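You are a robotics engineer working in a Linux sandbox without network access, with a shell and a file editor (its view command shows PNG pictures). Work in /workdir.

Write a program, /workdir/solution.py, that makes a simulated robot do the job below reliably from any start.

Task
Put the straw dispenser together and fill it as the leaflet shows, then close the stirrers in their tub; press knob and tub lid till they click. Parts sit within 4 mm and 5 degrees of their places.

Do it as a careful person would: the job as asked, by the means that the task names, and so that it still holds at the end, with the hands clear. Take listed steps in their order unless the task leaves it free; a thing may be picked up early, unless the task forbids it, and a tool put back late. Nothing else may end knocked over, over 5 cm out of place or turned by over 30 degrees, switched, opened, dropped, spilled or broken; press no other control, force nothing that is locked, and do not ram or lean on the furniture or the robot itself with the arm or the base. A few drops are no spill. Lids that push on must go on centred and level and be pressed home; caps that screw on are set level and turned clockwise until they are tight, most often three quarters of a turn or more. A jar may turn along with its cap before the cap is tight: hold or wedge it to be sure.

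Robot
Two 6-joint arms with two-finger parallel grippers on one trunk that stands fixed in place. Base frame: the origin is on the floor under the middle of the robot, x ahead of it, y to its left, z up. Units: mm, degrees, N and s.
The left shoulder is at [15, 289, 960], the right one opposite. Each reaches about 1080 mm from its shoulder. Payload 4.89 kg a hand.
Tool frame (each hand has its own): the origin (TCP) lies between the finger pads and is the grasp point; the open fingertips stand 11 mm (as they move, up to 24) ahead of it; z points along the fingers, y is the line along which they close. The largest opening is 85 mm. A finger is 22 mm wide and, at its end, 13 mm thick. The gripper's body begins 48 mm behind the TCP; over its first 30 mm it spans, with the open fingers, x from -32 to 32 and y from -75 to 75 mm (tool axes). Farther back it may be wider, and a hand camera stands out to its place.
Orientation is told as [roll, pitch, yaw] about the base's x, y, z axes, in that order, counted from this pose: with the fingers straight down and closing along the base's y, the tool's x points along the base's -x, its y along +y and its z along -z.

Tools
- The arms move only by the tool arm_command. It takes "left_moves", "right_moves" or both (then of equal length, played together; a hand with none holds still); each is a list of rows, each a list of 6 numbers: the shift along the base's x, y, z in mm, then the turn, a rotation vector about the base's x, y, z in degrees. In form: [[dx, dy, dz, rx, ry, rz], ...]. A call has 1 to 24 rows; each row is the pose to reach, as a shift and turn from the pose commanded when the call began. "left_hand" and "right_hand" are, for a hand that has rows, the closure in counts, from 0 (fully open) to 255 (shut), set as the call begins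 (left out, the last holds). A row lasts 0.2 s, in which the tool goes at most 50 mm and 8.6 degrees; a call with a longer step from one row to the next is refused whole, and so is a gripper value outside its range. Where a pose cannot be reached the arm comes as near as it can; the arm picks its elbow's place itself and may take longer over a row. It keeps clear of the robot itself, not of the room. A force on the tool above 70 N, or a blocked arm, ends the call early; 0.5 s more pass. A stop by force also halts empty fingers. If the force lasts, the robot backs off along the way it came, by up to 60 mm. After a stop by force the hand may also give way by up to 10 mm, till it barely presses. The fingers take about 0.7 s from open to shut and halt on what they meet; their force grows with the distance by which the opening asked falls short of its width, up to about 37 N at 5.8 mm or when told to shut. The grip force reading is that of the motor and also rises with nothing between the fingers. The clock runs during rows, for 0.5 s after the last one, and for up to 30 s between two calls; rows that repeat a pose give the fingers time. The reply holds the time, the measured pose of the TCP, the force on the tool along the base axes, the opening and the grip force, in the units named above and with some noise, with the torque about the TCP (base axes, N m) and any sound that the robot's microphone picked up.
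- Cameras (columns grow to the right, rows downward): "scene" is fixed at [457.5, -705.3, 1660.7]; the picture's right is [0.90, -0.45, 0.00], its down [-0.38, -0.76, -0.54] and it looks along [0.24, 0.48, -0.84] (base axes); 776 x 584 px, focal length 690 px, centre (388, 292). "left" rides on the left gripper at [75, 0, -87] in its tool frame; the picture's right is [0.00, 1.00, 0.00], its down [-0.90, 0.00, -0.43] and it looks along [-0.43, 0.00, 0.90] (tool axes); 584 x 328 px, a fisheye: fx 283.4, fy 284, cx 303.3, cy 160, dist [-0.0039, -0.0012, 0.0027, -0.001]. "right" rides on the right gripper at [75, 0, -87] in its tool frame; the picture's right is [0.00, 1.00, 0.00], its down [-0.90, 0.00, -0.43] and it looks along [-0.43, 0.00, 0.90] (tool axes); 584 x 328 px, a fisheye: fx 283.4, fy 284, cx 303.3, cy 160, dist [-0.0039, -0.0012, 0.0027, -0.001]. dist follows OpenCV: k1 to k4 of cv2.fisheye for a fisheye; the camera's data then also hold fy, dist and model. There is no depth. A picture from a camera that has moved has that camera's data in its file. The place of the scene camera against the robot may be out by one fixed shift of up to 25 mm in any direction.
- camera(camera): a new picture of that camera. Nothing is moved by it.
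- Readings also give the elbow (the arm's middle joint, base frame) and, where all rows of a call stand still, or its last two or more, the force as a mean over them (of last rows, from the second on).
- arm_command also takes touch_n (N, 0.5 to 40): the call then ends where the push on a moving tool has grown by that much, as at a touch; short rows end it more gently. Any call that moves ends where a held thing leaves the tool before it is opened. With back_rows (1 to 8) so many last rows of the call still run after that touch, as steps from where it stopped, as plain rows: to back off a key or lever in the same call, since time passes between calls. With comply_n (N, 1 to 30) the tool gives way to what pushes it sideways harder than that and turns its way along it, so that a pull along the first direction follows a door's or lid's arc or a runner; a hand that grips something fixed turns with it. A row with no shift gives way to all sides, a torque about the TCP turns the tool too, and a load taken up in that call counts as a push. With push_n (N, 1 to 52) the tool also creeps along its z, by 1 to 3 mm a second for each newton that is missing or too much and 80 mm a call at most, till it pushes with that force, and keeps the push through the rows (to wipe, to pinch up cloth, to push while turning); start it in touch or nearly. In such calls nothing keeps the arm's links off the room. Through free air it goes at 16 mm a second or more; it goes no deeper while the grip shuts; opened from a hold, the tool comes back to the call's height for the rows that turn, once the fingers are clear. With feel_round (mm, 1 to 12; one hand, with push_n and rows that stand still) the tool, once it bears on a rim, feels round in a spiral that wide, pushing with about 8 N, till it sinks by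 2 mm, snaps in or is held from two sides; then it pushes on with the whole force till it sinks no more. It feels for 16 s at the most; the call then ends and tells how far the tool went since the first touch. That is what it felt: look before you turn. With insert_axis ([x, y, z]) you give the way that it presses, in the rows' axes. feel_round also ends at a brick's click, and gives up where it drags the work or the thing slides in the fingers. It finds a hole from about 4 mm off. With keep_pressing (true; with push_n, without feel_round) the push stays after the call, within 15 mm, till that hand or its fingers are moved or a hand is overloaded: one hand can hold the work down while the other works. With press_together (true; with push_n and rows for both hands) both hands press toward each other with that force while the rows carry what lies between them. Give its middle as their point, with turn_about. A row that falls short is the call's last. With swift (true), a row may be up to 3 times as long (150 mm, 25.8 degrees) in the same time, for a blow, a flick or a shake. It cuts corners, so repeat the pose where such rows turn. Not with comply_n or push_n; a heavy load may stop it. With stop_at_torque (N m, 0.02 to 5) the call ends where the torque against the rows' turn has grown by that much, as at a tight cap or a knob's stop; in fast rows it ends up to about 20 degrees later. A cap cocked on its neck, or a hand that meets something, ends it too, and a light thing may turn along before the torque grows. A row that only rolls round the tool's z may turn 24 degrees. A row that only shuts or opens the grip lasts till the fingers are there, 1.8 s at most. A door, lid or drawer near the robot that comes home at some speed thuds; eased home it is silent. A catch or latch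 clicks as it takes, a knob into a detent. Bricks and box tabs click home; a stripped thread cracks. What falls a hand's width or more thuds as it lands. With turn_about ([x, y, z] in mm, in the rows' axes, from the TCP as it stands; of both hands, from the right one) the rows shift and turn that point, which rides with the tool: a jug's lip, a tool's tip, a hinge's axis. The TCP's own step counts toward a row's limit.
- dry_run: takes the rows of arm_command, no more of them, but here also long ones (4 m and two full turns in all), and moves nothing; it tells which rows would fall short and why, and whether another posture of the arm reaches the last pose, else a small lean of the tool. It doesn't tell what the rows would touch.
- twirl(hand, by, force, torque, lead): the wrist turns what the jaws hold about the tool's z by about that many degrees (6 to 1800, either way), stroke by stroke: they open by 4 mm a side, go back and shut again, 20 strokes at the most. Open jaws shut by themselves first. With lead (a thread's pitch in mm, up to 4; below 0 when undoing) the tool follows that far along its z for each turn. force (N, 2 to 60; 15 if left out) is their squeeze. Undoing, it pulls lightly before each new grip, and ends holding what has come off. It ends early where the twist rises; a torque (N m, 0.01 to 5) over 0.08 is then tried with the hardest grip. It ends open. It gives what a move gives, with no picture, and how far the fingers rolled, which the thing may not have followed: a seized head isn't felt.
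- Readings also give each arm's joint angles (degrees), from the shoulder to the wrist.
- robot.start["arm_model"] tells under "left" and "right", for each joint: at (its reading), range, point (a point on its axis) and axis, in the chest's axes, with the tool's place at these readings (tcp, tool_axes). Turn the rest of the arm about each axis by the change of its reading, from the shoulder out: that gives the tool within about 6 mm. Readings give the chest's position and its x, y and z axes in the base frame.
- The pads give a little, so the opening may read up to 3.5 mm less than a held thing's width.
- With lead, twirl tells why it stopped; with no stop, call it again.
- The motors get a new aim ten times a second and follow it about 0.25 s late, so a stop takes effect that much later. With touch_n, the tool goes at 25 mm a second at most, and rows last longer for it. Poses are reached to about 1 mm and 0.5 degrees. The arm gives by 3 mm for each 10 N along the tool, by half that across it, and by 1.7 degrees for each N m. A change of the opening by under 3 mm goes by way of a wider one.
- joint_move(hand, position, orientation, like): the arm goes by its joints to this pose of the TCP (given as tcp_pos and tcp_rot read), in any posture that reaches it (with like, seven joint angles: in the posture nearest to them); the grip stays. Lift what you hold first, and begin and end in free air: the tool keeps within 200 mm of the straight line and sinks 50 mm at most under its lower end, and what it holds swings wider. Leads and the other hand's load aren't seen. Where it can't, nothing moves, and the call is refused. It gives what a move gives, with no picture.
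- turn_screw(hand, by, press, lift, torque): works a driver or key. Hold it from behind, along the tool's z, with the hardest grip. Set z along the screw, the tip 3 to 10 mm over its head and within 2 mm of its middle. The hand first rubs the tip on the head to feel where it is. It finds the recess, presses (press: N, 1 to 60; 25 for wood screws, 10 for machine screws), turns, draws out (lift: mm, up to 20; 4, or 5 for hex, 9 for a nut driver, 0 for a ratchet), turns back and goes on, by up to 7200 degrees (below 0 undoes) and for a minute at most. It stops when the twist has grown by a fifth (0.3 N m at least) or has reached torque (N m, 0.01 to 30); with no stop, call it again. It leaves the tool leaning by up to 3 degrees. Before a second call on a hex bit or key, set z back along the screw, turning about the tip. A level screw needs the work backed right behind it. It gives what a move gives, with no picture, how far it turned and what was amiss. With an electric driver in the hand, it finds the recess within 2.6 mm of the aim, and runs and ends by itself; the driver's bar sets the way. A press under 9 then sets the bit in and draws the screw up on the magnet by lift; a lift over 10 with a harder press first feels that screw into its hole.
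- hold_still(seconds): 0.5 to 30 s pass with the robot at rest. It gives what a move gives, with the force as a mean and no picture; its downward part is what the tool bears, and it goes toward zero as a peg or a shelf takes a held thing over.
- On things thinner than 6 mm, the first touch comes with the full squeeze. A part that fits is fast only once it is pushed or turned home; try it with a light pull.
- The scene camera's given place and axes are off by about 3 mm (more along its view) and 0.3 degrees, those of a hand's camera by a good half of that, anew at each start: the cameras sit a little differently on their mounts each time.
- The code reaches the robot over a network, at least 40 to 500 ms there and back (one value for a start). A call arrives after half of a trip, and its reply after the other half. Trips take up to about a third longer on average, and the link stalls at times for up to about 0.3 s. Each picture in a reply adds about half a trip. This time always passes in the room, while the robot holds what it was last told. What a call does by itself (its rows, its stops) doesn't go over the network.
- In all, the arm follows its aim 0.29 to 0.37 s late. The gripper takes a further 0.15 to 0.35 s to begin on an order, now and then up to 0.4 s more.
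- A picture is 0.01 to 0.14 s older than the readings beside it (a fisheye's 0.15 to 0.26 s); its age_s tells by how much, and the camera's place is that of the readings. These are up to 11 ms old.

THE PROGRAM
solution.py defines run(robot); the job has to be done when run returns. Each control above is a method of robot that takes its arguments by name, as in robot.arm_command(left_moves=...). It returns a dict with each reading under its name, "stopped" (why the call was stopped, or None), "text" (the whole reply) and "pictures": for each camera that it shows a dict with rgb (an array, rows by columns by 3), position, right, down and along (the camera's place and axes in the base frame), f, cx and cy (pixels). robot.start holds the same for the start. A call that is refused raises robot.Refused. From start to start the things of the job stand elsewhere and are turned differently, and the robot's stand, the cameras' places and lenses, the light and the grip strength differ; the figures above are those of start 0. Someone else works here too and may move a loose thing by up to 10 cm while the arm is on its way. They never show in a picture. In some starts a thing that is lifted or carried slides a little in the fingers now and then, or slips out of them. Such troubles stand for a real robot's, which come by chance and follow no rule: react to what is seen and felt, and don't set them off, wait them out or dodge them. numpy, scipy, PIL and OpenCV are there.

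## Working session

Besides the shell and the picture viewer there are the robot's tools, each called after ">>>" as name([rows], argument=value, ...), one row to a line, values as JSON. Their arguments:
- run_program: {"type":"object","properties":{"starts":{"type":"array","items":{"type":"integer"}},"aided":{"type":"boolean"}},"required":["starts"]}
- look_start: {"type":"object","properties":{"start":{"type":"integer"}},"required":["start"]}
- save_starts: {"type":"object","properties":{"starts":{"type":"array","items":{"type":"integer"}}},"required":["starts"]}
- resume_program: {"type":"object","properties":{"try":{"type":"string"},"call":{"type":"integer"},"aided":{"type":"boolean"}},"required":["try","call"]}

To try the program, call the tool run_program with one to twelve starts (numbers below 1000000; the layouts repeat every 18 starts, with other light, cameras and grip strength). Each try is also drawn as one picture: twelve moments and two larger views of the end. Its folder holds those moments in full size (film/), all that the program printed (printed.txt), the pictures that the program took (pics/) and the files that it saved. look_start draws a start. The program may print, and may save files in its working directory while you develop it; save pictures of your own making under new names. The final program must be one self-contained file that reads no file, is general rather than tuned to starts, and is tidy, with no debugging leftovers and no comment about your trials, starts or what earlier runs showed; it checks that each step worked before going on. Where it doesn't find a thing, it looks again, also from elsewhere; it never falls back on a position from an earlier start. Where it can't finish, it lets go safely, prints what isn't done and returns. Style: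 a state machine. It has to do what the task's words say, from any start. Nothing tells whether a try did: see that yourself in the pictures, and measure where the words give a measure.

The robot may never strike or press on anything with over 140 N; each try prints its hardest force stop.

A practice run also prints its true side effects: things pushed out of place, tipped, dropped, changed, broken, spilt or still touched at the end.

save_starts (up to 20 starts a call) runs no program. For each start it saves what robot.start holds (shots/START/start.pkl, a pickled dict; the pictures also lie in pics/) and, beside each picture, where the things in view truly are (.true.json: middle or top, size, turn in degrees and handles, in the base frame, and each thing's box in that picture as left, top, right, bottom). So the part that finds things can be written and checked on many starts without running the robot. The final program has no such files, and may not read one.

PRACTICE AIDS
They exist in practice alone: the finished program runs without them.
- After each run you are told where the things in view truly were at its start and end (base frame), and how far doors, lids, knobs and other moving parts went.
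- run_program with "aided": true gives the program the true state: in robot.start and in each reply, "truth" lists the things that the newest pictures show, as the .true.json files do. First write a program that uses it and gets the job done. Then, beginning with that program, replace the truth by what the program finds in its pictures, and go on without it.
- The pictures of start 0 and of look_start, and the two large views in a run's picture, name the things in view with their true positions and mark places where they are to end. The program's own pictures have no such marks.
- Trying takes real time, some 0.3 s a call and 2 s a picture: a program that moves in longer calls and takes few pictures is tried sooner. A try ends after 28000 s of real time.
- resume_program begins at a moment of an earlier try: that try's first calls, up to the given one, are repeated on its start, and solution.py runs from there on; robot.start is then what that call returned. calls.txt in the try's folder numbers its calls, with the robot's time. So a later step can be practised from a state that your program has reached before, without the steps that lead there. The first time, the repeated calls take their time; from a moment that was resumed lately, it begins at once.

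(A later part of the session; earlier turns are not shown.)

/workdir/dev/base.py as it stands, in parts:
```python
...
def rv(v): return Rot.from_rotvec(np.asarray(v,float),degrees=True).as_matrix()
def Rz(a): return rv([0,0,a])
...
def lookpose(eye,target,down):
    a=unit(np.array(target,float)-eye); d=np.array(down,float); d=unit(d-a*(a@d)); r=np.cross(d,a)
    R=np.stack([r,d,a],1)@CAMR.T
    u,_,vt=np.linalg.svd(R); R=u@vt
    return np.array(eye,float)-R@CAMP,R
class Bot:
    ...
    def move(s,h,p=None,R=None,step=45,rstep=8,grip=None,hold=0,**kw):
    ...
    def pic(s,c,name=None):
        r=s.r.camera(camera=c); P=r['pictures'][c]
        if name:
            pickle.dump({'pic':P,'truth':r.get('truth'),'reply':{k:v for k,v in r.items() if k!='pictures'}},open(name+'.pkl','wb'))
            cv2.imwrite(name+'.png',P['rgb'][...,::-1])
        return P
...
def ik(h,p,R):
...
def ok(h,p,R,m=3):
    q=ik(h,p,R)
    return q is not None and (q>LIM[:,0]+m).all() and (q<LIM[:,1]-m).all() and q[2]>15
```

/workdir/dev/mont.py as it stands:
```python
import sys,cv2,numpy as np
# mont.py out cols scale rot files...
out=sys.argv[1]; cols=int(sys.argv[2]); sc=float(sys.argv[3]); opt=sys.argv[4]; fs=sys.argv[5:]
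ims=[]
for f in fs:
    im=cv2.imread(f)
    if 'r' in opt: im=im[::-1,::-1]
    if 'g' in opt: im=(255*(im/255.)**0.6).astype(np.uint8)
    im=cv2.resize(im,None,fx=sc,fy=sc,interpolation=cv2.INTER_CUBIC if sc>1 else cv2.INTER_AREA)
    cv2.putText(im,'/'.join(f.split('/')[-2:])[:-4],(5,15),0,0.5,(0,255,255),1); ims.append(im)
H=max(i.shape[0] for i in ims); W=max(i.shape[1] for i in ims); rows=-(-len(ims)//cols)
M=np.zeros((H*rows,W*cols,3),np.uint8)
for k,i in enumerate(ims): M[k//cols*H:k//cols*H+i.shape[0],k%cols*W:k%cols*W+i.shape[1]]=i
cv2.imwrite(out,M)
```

>>> run_program(starts=[4], aided=true)

```text
start 4: the program ran to its end; ended at 78 s after 44 calls; force stops 0; side effects: none; picture: runs/004_start4/film.png
truly, at the start (base frame, mm): dispenser case middle [620.0, -68.0, 802.0], turned -173.0 degrees; jumbo straw middle [638.0, -456.0, 767.0], turned 179.0 degrees; jumbo straw middle [607.0, -456.0, 767.0], turned 179.0 degrees; jumbo straw middle [576.0, -455.0, 767.0], turned 179.0 degrees; jumbo straw middle [545.0, -454.0, 767.0], turned 179.0 degrees; straw trough middle [825.0, -519.0, 754.0], turned -160.0 degrees; grooved roller middle [681.0, -457.0, 766.0], turned -1.0 degrees; dispenser window middle [640.0, 205.0, 790.0], turned -90.0 degrees; dispenser cover middle [787.0, 230.0, 771.0], turned 128.0 degrees; slim stirrer tub middle [470.0, 311.0, 807.0], turned -160.0 degrees; stirrer bundle middle [530.0, 205.0, 805.0], turned -90.0 degrees; roller knob middle [499.0, -453.0, 765.0], turned -1.0 degrees; slim tub lid middle [462.0, 137.0, 753.0], turned 111.0 degrees; straw parts board middle [630.0, -456.0, 753.0], turned -91.0 degrees; tub parts board middle [625.0, 205.0, 755.0], turned -90.0 degrees
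truly, at the end (base frame, mm): dispenser case middle [620.0, -68.0, 802.0], turned -173.0 degrees; jumbo straw middle [638.0, -456.0, 767.0], turned 179.0 degrees; jumbo straw middle [607.0, -456.0, 767.0], turned 179.0 degrees; jumbo straw middle [576.0, -455.0, 767.0], turned 179.0 degrees; jumbo straw middle [545.0, -454.0, 767.0], turned 179.0 degrees; straw trough middle [825.0, -519.0, 754.0], turned -160.0 degrees; grooved roller middle [681.0, -457.0, 766.0], turned -1.0 degrees; dispenser window middle [640.0, 205.0, 790.0], turned -90.0 degrees; dispenser cover middle [787.0, 230.0, 771.0], turned 128.0 degrees; slim stirrer tub middle [470.0, 311.0, 807.0], turned -160.0 degrees; stirrer bundle middle [530.0, 205.0, 805.0], turned -90.0 degrees; roller knob middle [499.0, -453.0, 765.0], turned -1.0 degrees; slim tub lid middle [462.0, 137.0, 753.0], turned 111.0 degrees; tub parts board middle [625.0, 205.0, 755.0], turned -90.0 degrees; dispenser leaflet middle [910.0, -135.0, 873.0], turned -90.0 degrees; fresh cartridge middle [690.0, 668.0, 825.0], turned -90.0 degrees
ening: 85.2
left_finger_force: 0.1
left_joint angles: [-35.5, -23.4, 0.0, 114.4, 91.0, 90.0, -35.5]
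left_elb
inr [660. -61. 900.] [ -0. -12.   2.] [ 21.18248402  30.22249986  92.04938585 133.18059012  93.71689276
  18.59109476]
off right [ 2.2 -2.3 -1.6] 0.3 t: 45.2
left_tcp_pos: [400.7, 498.5, 1100.9]
left_tcp_rot: [0.0, 0.0, 0.0]
left_ft_force: [-0.7, -0.8, 1.6]
left_wrist_torque: [0.03, -0.02, 0.02]
left_opening: 85.2
left_finger_force: 0.1
left_joint angles: [-35.5, -23.4, 0.0, 114.4, 91.0, 90.0, -35.5]
left_elbow: [-76.0, 313.1, 1349.8]
right_tcp_p
outk [429. -91. 870.] [ -0. -29.   7.] [ 31.78888434  12.54724693 136.99325822 176.26734466 101.73361655
  21.99223034]
front [570.  11. 885.] [  0. -26. -83.] [ 36.6653175   38.85477675  76.04651789 101.17809021 112.61157514
 122.4215861 ]
frontk [498. -21. 868.] [   0.  -38. -112.] [ 36.82740787  41.34069663  73.50893795  80.57290256 108.56857208
 154.95697654]
off right [-4.2  1.4  1.2] 0.3 t: 68.0
left_tcp_pos: [400.8, 498.4, 1100.9]
left_tcp_rot: [0.0, 0.0, 0.0]
left_ft_force: [0.6, 0.2, 0.6]
left_wrist_torque: [0.0, 0.0, 0.03]
left_opening: 85.2
left_finger_force: 0.0
left_joint angles: [-35.5, -23.4, 0.0, 114.4, 91.0, 90.0, -35.5]
left_elbow: [-76.0, 313.1, 1349.8]
right_tcp_pos: [
off right [ 2.9 -0.1  0.9] 0.2 t: 71.7
left_tcp_pos: [400.7, 498.5, 1100.9]
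left_tcp_rot: [0.0, 0.0, 0.0]
left_ft_force: [0.4, 1.0, 0.5]
left_mean force: [-0.13, 0.02, -0.09]
left_wrist_torque: [0.02, 0.0, -0.03]
left_opening: 85.2
left_finger_force: 0.0
left_joint angles: [-35.5, -23.4, 0.0, 114.4, 91.0, 90.0, -35.5]
left_elbow:
frontr [663.  -3. 867.] [  0. -38. -56.] [ 35.79765312  45.049882    75.42707054 118.74335775 127.81072311
  92.82636534]
off right [0.5 5.3 2.3] 0.1 t: 73.5
left_tcp_pos: [400.8, 498.4, 1100.9]
left_tcp_rot: [0.0, 0.0, 0.0]
left_ft_force: [0.5, 0.3, -0.1]
left_wrist_torque: [0.0, 0.0, -0.04]
left_opening: 85.2
left_finger_force: 0.1
left_joint angles: [-35.5, -23.4, 0.0, 114.4, 91.0, 90.0, -35.5]
left_elbow: [-76.0, 313.1, 1349.8]
right_tcp_pos:
off right [-1.7  0.4 -2.9] 0.2 t: 77.5
left_tcp_pos: [400.7, 498.5, 1100.9]
left_tcp_rot: [0.0, 0.0, 0.0]
left_ft_force: [-0.5, -0.5, 0.0]
left_mean force: [0.35, 0.08, -0.06]
left_wrist_torque: [0.0, -0.02, -0.03]
left_opening: 85.2
left_finger_force: 0.2
left_joint angles: [-35.5, -23.4, 0.0, 114.4, 91.0, 90.0, -35.5]
left_elbo
outr [748. -43. 902.] [   0.  -13. -160.] [ 18.96037619  53.25231108  44.76176767  85.33894718  90.2269594
 178.99096661]
  no
```

```bash
cd /workdir; d=runs/004_start4; grep -E "^off|STOP|  no" $d/printed.txt | cut -c1-60; python3 dev/mont.py v/a.png 2 1.9 rg $d/{top,top2,topk,topr,ink,inr}.png;  python3 dev/mont.py v/b.png 2 1.9 rg $d/{outk,front,frontk,frontr}.png
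```

```text
off right [ 3.1 -0.8 -3. ] 0.2 t: 25.9
off right [ 2.8 -2.9 -1.3] 0.3 t: 43.5
off right [ 2.2 -2.3 -1.6] 0.3 t: 45.2
off right [-4.2  1.4  1.2] 0.3 t: 68.0
off right [ 2.9 -0.1  0.9] 0.2 t: 71.7
off right [0.5 5.3 2.3] 0.1 t: 73.5
off right [-1.7  0.4 -2.9] 0.2 t: 77.5
  no
```

View /workdir/v/a.png

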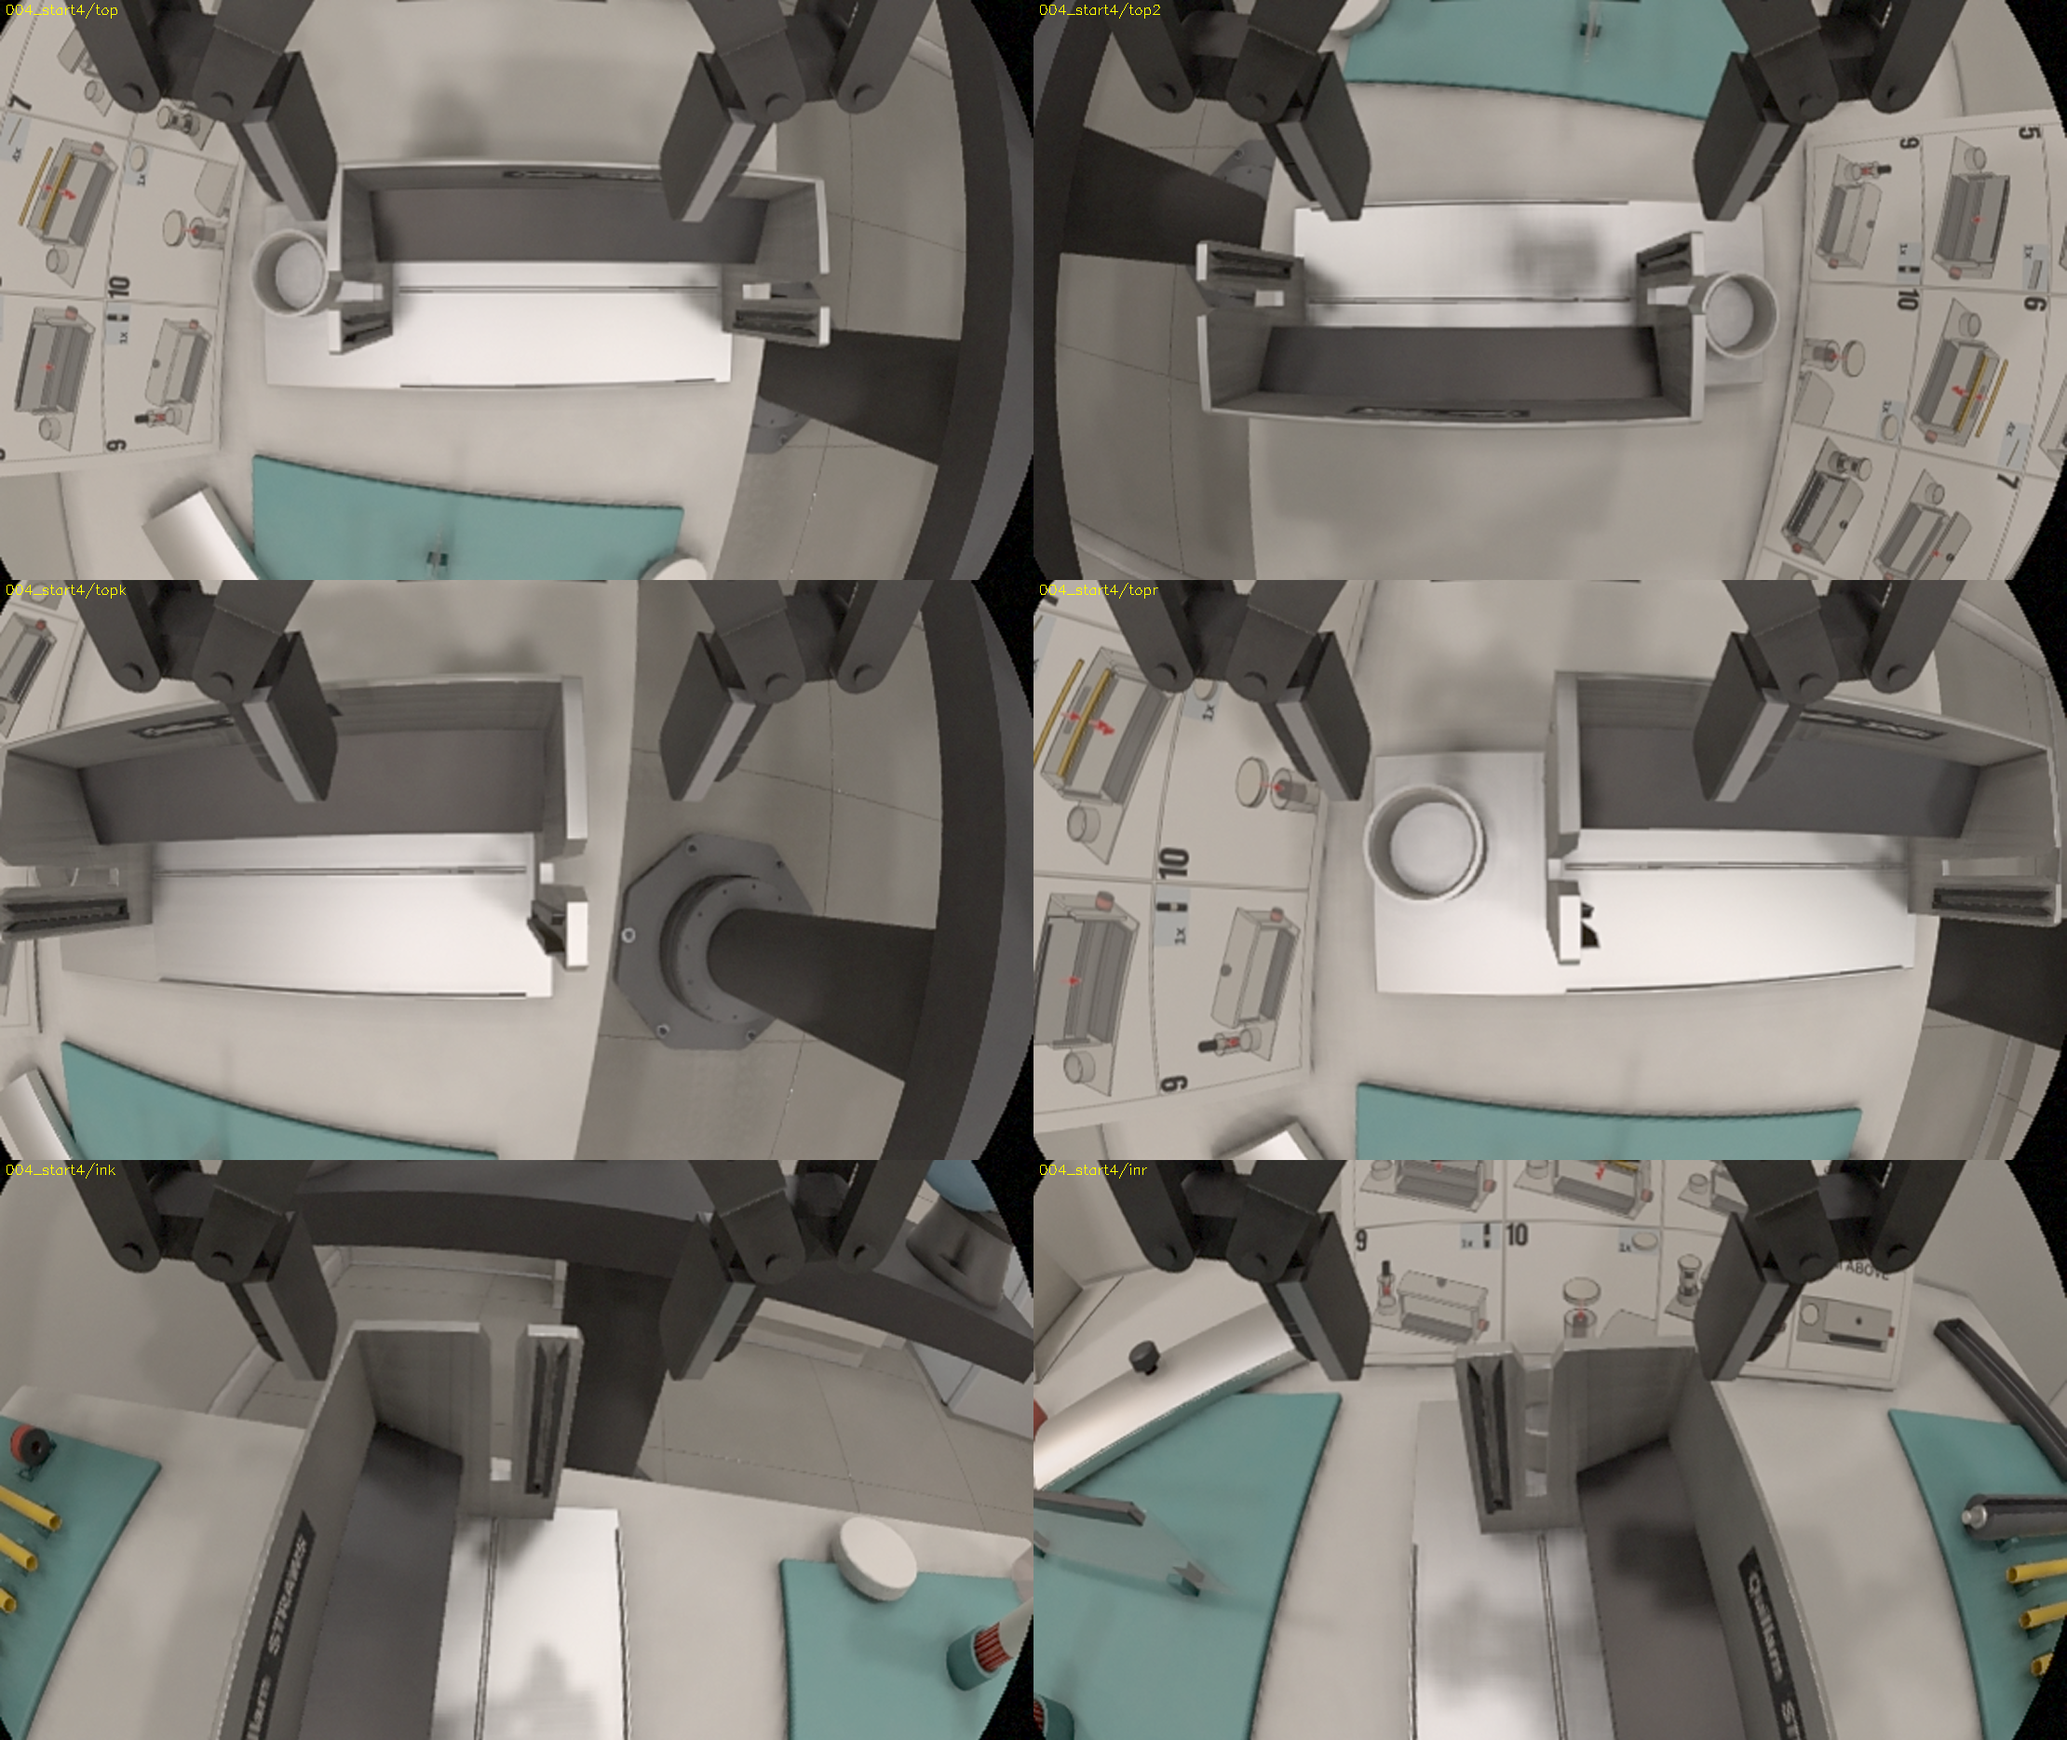

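View /workdir/v/b.png

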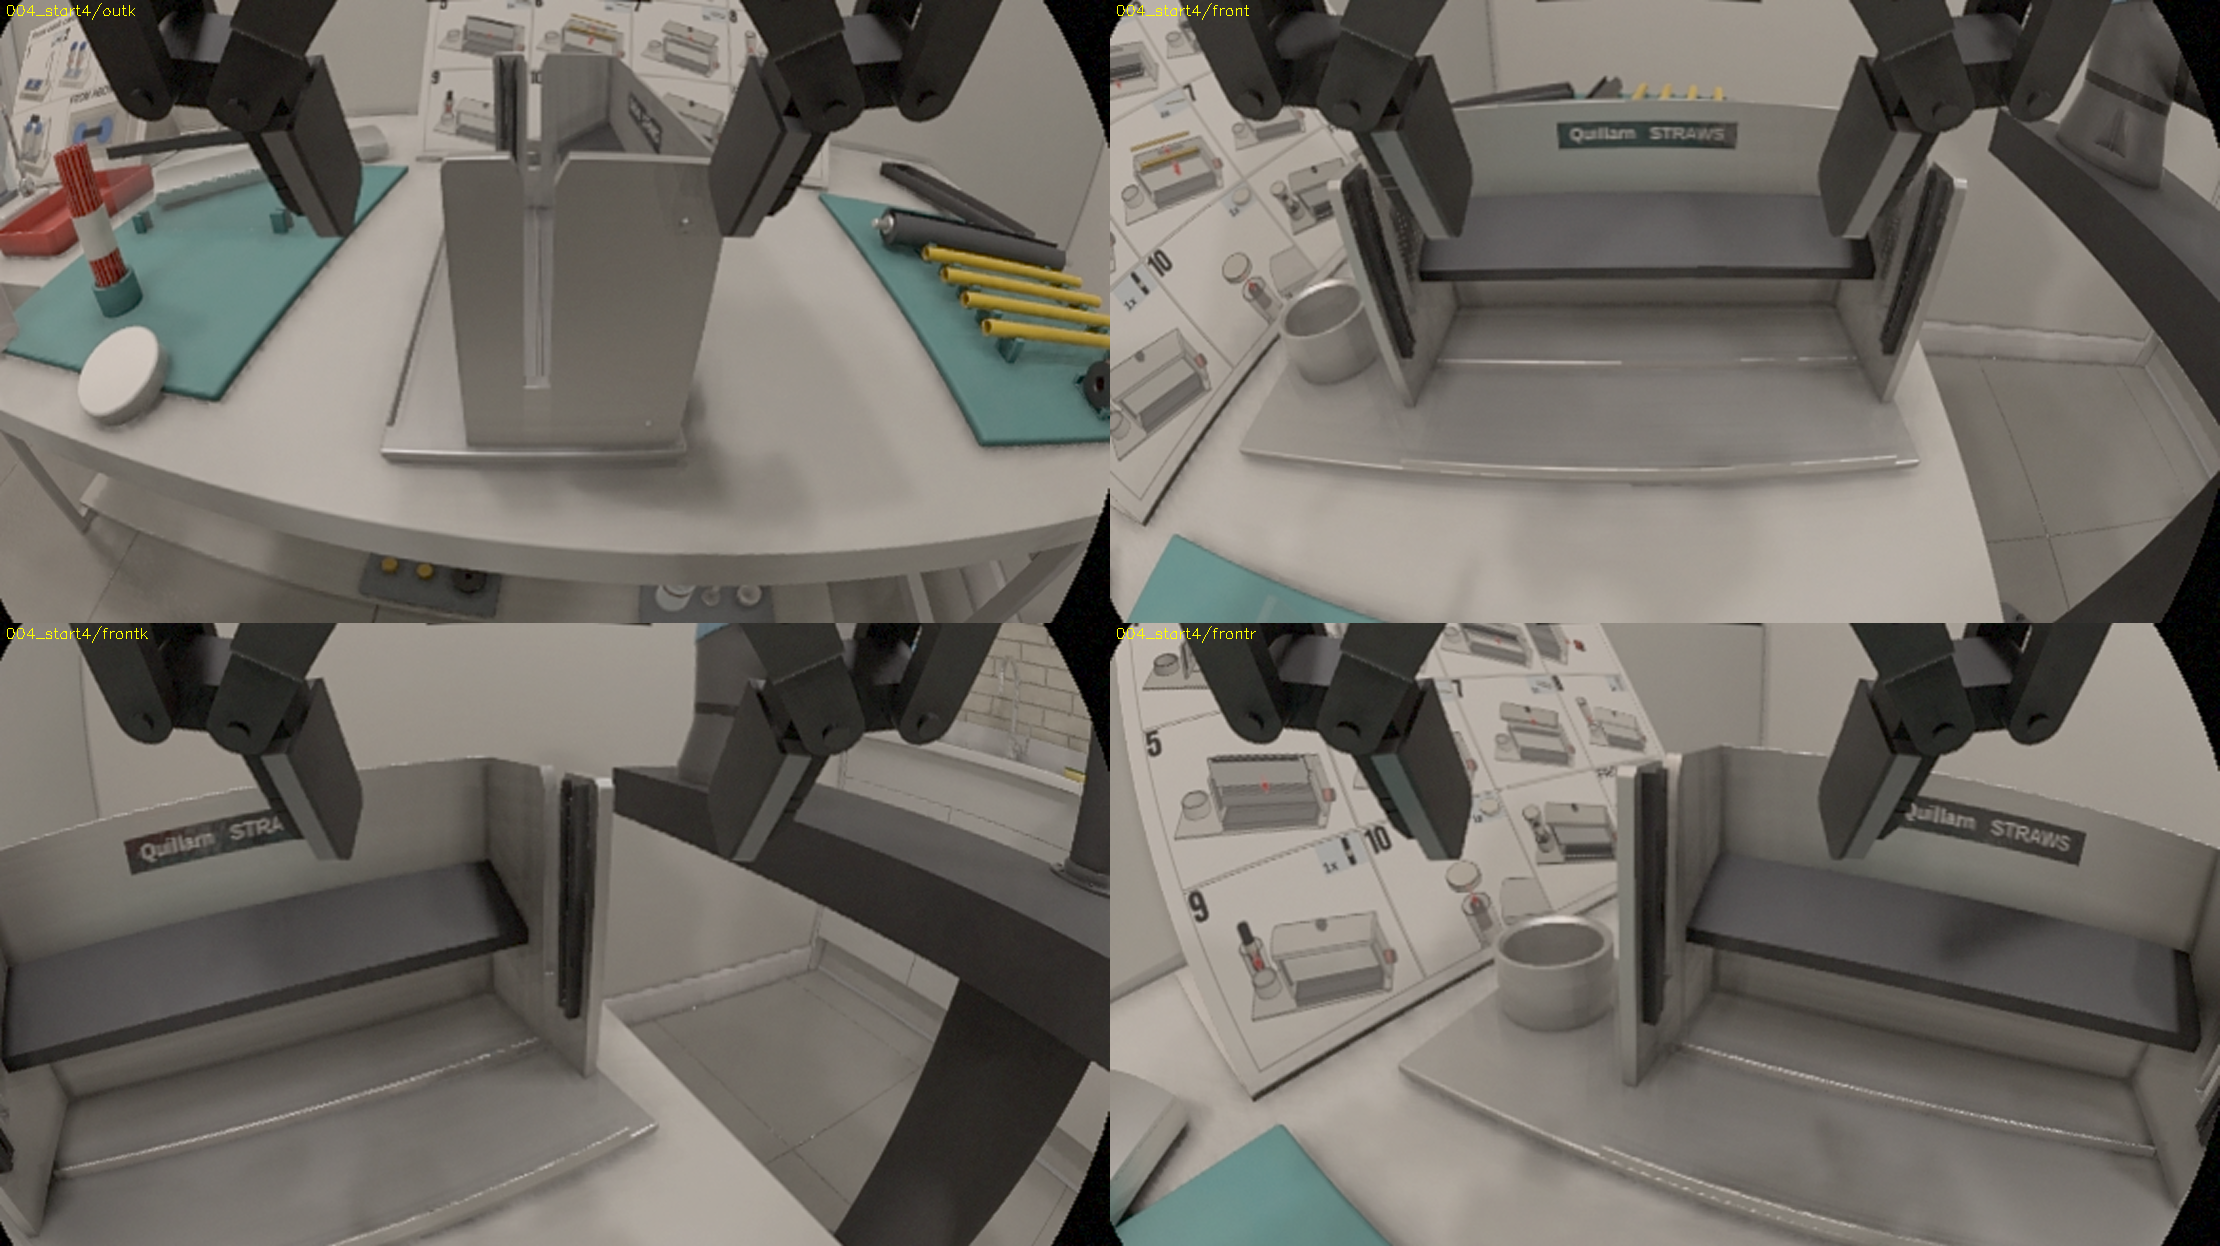

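```bash
cd /workdir; cat > dev/vis.py <<'EOF'
import sys; sys.path.insert(0,'/workdir/dev')
from base import *
np.set_printoptions(precision=1,suppress=True,linewidth=170)
def load(f):
    d=pickle.load(open(f if f.endswith('.pkl') else f+'.pkl','rb')); return d['pic'] if 'pic' in d else d
def proj(P,X):
    X=np.asarray(X,float)-P['position']; x=X@P['right']; y=X@P['down']; z=X@P['along']
    if 'dist' in P:
        r=np.hypot(x,y)+1e-9; t=np.arctan2(r,z); k=P['dist']; t2=t*t
        s=t*(1+t2*(k[0]+t2*(k[1]+t2*(k[2]+t2*k[3]))))/r
        return np.stack([P['cx']+P['f']*x*s,P['cy']+P['fy']*y*s],-1)
    return np.stack([P['cx']+P['f']*x/z,P['cy']+P['f']*y/z],-1)
def ortho(P,o,u,v,ur,vr,s=4,grid=10,gam=0.7):
    U,V=np.meshgrid(np.arange(ur[0],ur[1],1/s),np.arange(vr[1],vr[0],-1/s))
    uv=(proj(P,np.array(o,float)+U[...,None]*np.array(u,float)+V[...,None]*np.array(v,float))-0.5).astype(np.float32)
    im=cv2.remap(np.ascontiguousarray(P['rgb'][...,::-1]),uv[...,0],uv[...,1],cv2.INTER_CUBIC)
    im=(255*(im/255.)**gam).astype(np.uint8)
    if grid:
      for a in range(int(np.ceil(ur[0]/grid))*grid,ur[1],grid):
        x=int((a-ur[0])*s)
        for bb in range(int(np.ceil(vr[0]/grid))*grid,vr[1],grid):
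            y=int((vr[1]-bb)*s); cv2.drawMarker(im,(x,y),(0,0,255),cv2.MARKER_CROSS,5)
        if a%(2*grid)==0 or s>=5: cv2.putText(im,str(a),(x-10,10),0,0.4,(255,0,0),1)
      for bb in range(int(np.ceil(vr[0]/grid))*grid,vr[1],grid):
        cv2.putText(im,str(bb),(0,int((vr[1]-bb)*s)+4),0,0.4,(255,0,0),1)
    return im
def hcat(ims):
    H=max(i.shape[0] for i in ims); return np.hstack([np.pad(i,((0,H-i.shape[0]),(0,4),(0,0))) for i in ims])
def vcat(ims):
    W=max(i.shape[1] for i in ims); return np.vstack([np.pad(i,((0,4),(0,W-i.shape[1]),(0,0))) for i in ims])
EOF
cat > /tmp/a.py <<'EOF'
import sys; sys.path.insert(0,'/workdir/dev')
from vis import *
d='runs/004_start4/'; C=Rz(-173); o=np.array([620,-68,740.])
ex,ey,ez=C.T
A=[hcat([ortho(load(d+'topr'),o+ez*125,ex,ey,(-100,-40),(-50,80),5),ortho(load(d+'topk'),o+ez*125,ex,ey,(120,180),(-50,80),5),
 ortho(load(d+'topr'),o+ez*6,ex,ey,(-180,-50),(-75,75),4.3),ortho(load(d+'topk'),o+ez*6,ex,ey,(80,180),(-75,75),4.3)]),
 hcat([ortho(load(d+'outk'),o+ex*160,ey,ez,(-70,70),(-5,135),5),ortho(load(d+'ink'),o+ex*153,ey,ez,(-40,70),(-5,135),5),ortho(load(d+'inr'),o-ex*70,ey,ez,(-40,70),(-5,135),5)])]
cv2.imwrite('v/a.png',vcat(A))
EOF
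python3 /tmp/a.py
```

```text
(no output)
```

View /workdir/v/a.png

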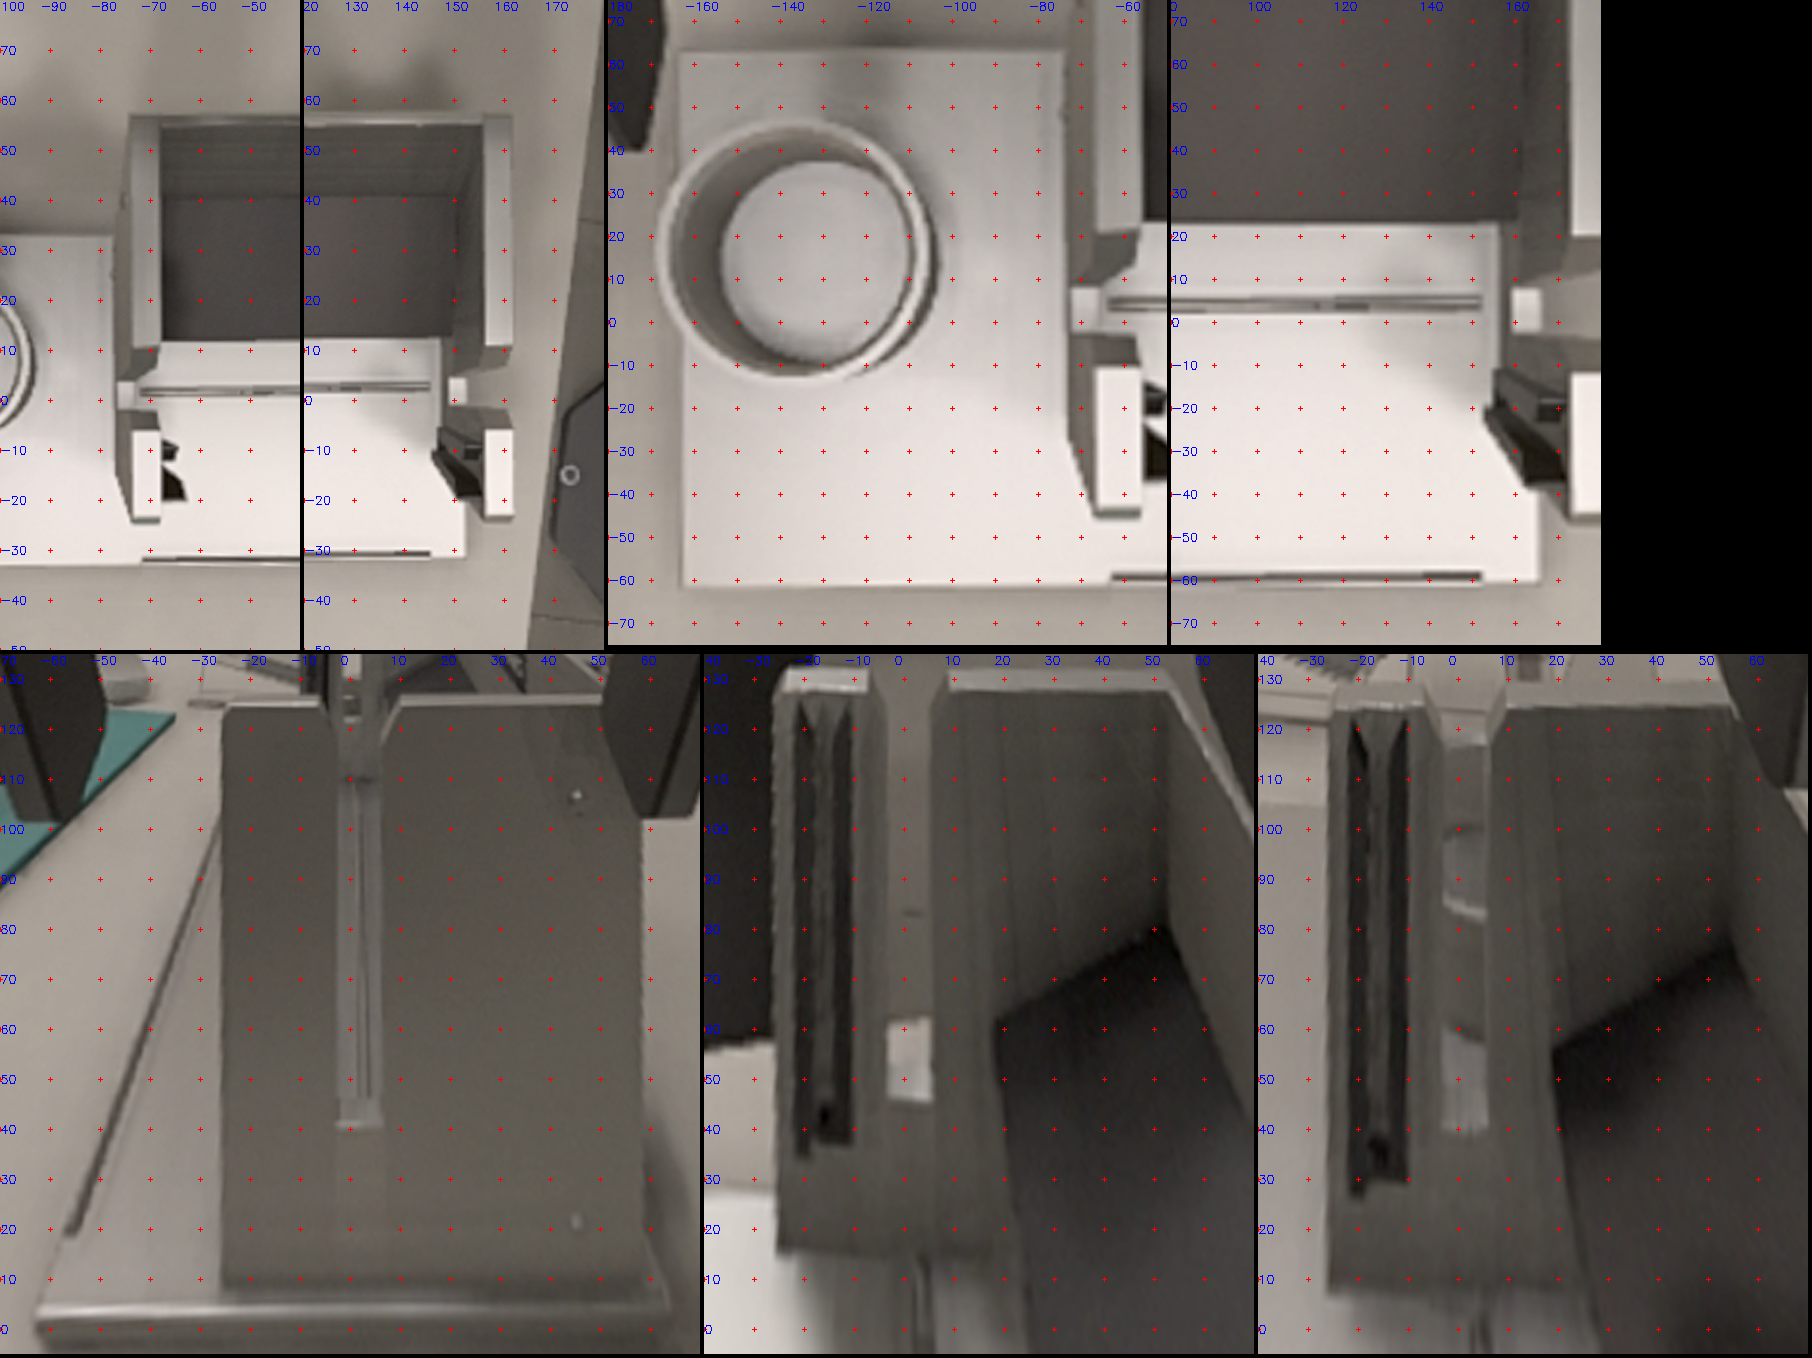

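```bash
cd /workdir; cat > dev/e4.py <<'EOF'
def run(robot):
    b=Bot(robot)
    T={t['name']:t for t in robot.start['truth']}
    def shot(name,h,o,eye,tgt,down,safe=960):
        o=np.array(o,float)
        p,R=lookpose(o+eye,o+tgt,np.array(down,float))
        if not ok(h,p,R) or p[2]<785: print(name,'  no',p,ik(h,p,R)); return
        cur=b.p[h].copy(); 
        if cur[2]<safe: b.move(h,[cur[0],cur[1],safe])
        q0=ik(h,b.p[h],b.R[h]); q1=ik(h,p,R)
        if abs(q1[5]-q0[5])>150: b.move(h,None,b.R[h]@rv([0,0,(q1[5]-q0[5])/2*(1 if h=='right' else -1)]))
        b.move(h,[p[0],p[1],max(safe,p[2])],R)
        b.move(h,p,R,hold=3); b.pic(h,name)
    k=T['roller knob']['centre']; r=T['grooved roller']['centre']; t=T['straw trough']['centre']
    shot('ktop','right',k,[0,0,150],[0.1,0,0],[1,0,0],safe=850)
    shot('kL','right',k,[0,110,80],[0,0,0],[0,0,1],safe=880)
    shot('kR','right',k,[0,-110,80],[0,0,0],[0,0,1],safe=880)
    shot('rL','right',r,[0,200,110],[0,110,0],[0,0,1],safe=900)
    shot('rR','right',r,[0,-230,80],[0,-110,0],[0,0,1],safe=900)
    shot('rtop','right',r,[-30,0,210],[-29.9,0,0],[1,0,0],safe=880)
    shot('rtopR','right',r,[0,-110,140],[0.1,-110,0],[1,0,0],safe=850)
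    shot('rtopL','right',r,[0,110,140],[0.1,110,0],[1,0,0],safe=850)
    shot('ttop','right',t,[0,0,200],[0.1,0,0],[0.34,-0.94,0],safe=880)
    shot('tside','right',t,[-40,110,90],[0,0,0],[0,0,1],safe=880)
    b.move('right',[600,-500,1000])
    w=T['dispenser window']['centre']; c=T['dispenser cover']['centre']; tb=T['slim stirrer tub']['centre']; l=T['slim tub lid']['centre']; s=T['stirrer bundle']['centre']
    shot('wside','left',w,[-170,0,170],[0,0,0],[0,0,1])
    shot('wend','left',w,[0,220,130],[0,80,0],[0,0,1])
    shot('wtop','left',w,[0,0,230],[0.1,0,0],[1,0,0])
    shot('ctop','left',c,[0,0,220],[0.1,0,0],[0.79,0.61,0])
    shot('cend','left',c,[-140,180,70],[-60,75,-10],[0,0,1])
    shot('tub','left',tb,[-160,0,80],[0,0,0],[0,0,1])
    shot('tubtop','left',tb,[0,0,210],[0.1,0,0],[1,0,0])
    shot('lid','left',l,[-130,0,60],[0,0,0],[0,0,1])
EOF
cat dev/base.py dev/e4.py > solution.py
```

```text
(no output)
```

>>> run_program(starts=[4], aided=true)

```text
start 4: the program ran to its end; ended at 114 s after 69 calls; force stops 0; side effects: none; picture: runs/005_start4/film.png
truly, at the start (base frame, mm): dispenser case middle [620.0, -68.0, 802.0], turned -173.0 degrees; jumbo straw middle [638.0, -456.0, 767.0], turned 179.0 degrees; jumbo straw middle [607.0, -456.0, 767.0], turned 179.0 degrees; jumbo straw middle [576.0, -455.0, 767.0], turned 179.0 degrees; jumbo straw middle [545.0, -454.0, 767.0], turned 179.0 degrees; straw trough middle [825.0, -519.0, 754.0], turned -160.0 degrees; grooved roller middle [681.0, -457.0, 766.0], turned -1.0 degrees; dispenser window middle [640.0, 205.0, 790.0], turned -90.0 degrees; dispenser cover middle [787.0, 230.0, 771.0], turned 128.0 degrees; slim stirrer tub middle [470.0, 311.0, 807.0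], turned -160.0 degrees; stirrer bundle middle [530.0, 205.0, 805.0], turned -90.0 degrees; roller knob middle [499.0, -453.0, 765.0], turned -1.0 degrees; slim tub lid middle [462.0, 137.0, 753.0], turned 111.0 degrees; straw parts board middle [630.0, -456.0, 753.0], turned -91.0 degrees; tub parts board middle [625.0, 205.0, 755.0], turned -90.0 degrees
truly, at the end (base frame, mm): dispenser case middle [620.0, -68.0, 802.0], turned -173.0 degrees; jumbo straw middle [638.0, -456.0, 767.0], turned 179.0 degrees; jumbo straw middle [607.0, -456.0, 767.0], turned 179.0 degrees; jumbo straw middle [576.0, -455.0, 767.0], turned 179.0 degrees; jumbo straw middle [545.0, -454.0, 767.0], turned 179.0 degrees; straw trough middle [825.0, -519.0, 754.0], turned -160.0 degrees; grooved roller middle [681.0, -457.0, 766.0], turned -1.0 degrees; dispenser window middle [640.0, 205.0, 790.0], turned -90.0 degrees; dispenser cover middle [787.0, 230.0, 771.0], turned 128.0 degrees; slim stirrer tub middle [470.0, 311.0, 807.0], turned -160.0 degrees; stirrer bundle middle [530.0, 205.0, 805.0], turned -90.0 degrees; roller knob middle [499.0, -453.0, 765.0], turned -1.0 degrees; slim tub lid middle [462.0, 137.0, 753.0], turned 111.0 degrees; tub parts board middle [625.0, 205.0, 755.0], turned -90.0 degrees; straw parts board middle [630.0, -456.0, 753.0], turned -91.0 degrees; scrap tray middle [685.0, 460.0, 755.0], turned -90.0 degrees
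off left [0.1 3.3 0.1] 0.2 t: 91.1
left_tcp_pos: [811.2, 251.8, 960.1]
left_tcp_rot: [-0.2, 25.5, 37.6]
left_ft_force: [0.5, -0.3, -0.8]
left_wrist_torque: [-0.04, 0.0, 0.05]
left_opening: 85.2
left_finger_force: 0.0
left_joint angles: [-2.1, 54.0, 0.0, 35.4, 68.3, 75.3, 32.9]
left_elbow: [403.3, 426.5, 1210.9]
right_tcp_pos:
tub   no [422.65832145 311.         864.59235382] [ -6.93306903   7.79540713 163.05805226 208.63678531  85.73928458
  -5.4743992 ]
off left [-0.9 -3.  -1.4] 0.3 t: 102.4
left_tcp_pos: [713.0, 319.1, 958.6]
left_tcp_rot: [-0.2, -33.4, -52.4]
left_ft_force: [-0.2, -0.7, 0.5]
left_wrist_torque: [0.01, -0.02, 0.03]
left_opening: 85.2
left_finger_force: 0.0
left_joint angles: [-14.1, 19.1, 0.0, 106.1, 139.8, 59.6, -62.6]
left_elbow: [196.3, 446.2, 1363.3]
right_
```

```bash
cd /workdir; d=$(ls -d runs/* | tail -1); grep -E "^off|STOP|  no" $d/printed.txt | cut -c1-160; ls $d; python3 dev/mont.py v/a.png 3 1.25 rg $d/{k,r,tt,ts}*.png;  python3 dev/mont.py v/b.png 3 1.25 rg $d/{w,c,tu,l}*.png
```

```text
off left [0.1 3.3 0.1] 0.2 t: 91.1
tub   no [422.65832145 311.         864.59235382] [ -6.93306903   7.79540713 163.05805226 208.63678531  85.73928458
off left [-0.9 -3.  -1.4] 0.3 t: 102.4
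calls.txt
cend.pkl
cend.png
ctop.pkl
ctop.png
film
film.png
kL.pkl
kL.png
kR.pkl
kR.png
ktop.pkl
ktop.png
lid.pkl
lid.png
pics
printed.txt
rL.pkl
rL.png
rR.pkl
rR.png
rtop.pkl
rtop.png
rtopL.pkl
rtopL.png
rtopR.pkl
rtopR.png
solution.py
tside.pkl
tside.png
ttop.pkl
ttop.png
tubtop.pkl
tubtop.png
wend.pkl
wend.png
wside.pkl
wside.png
wtop.pkl
wtop.png
```

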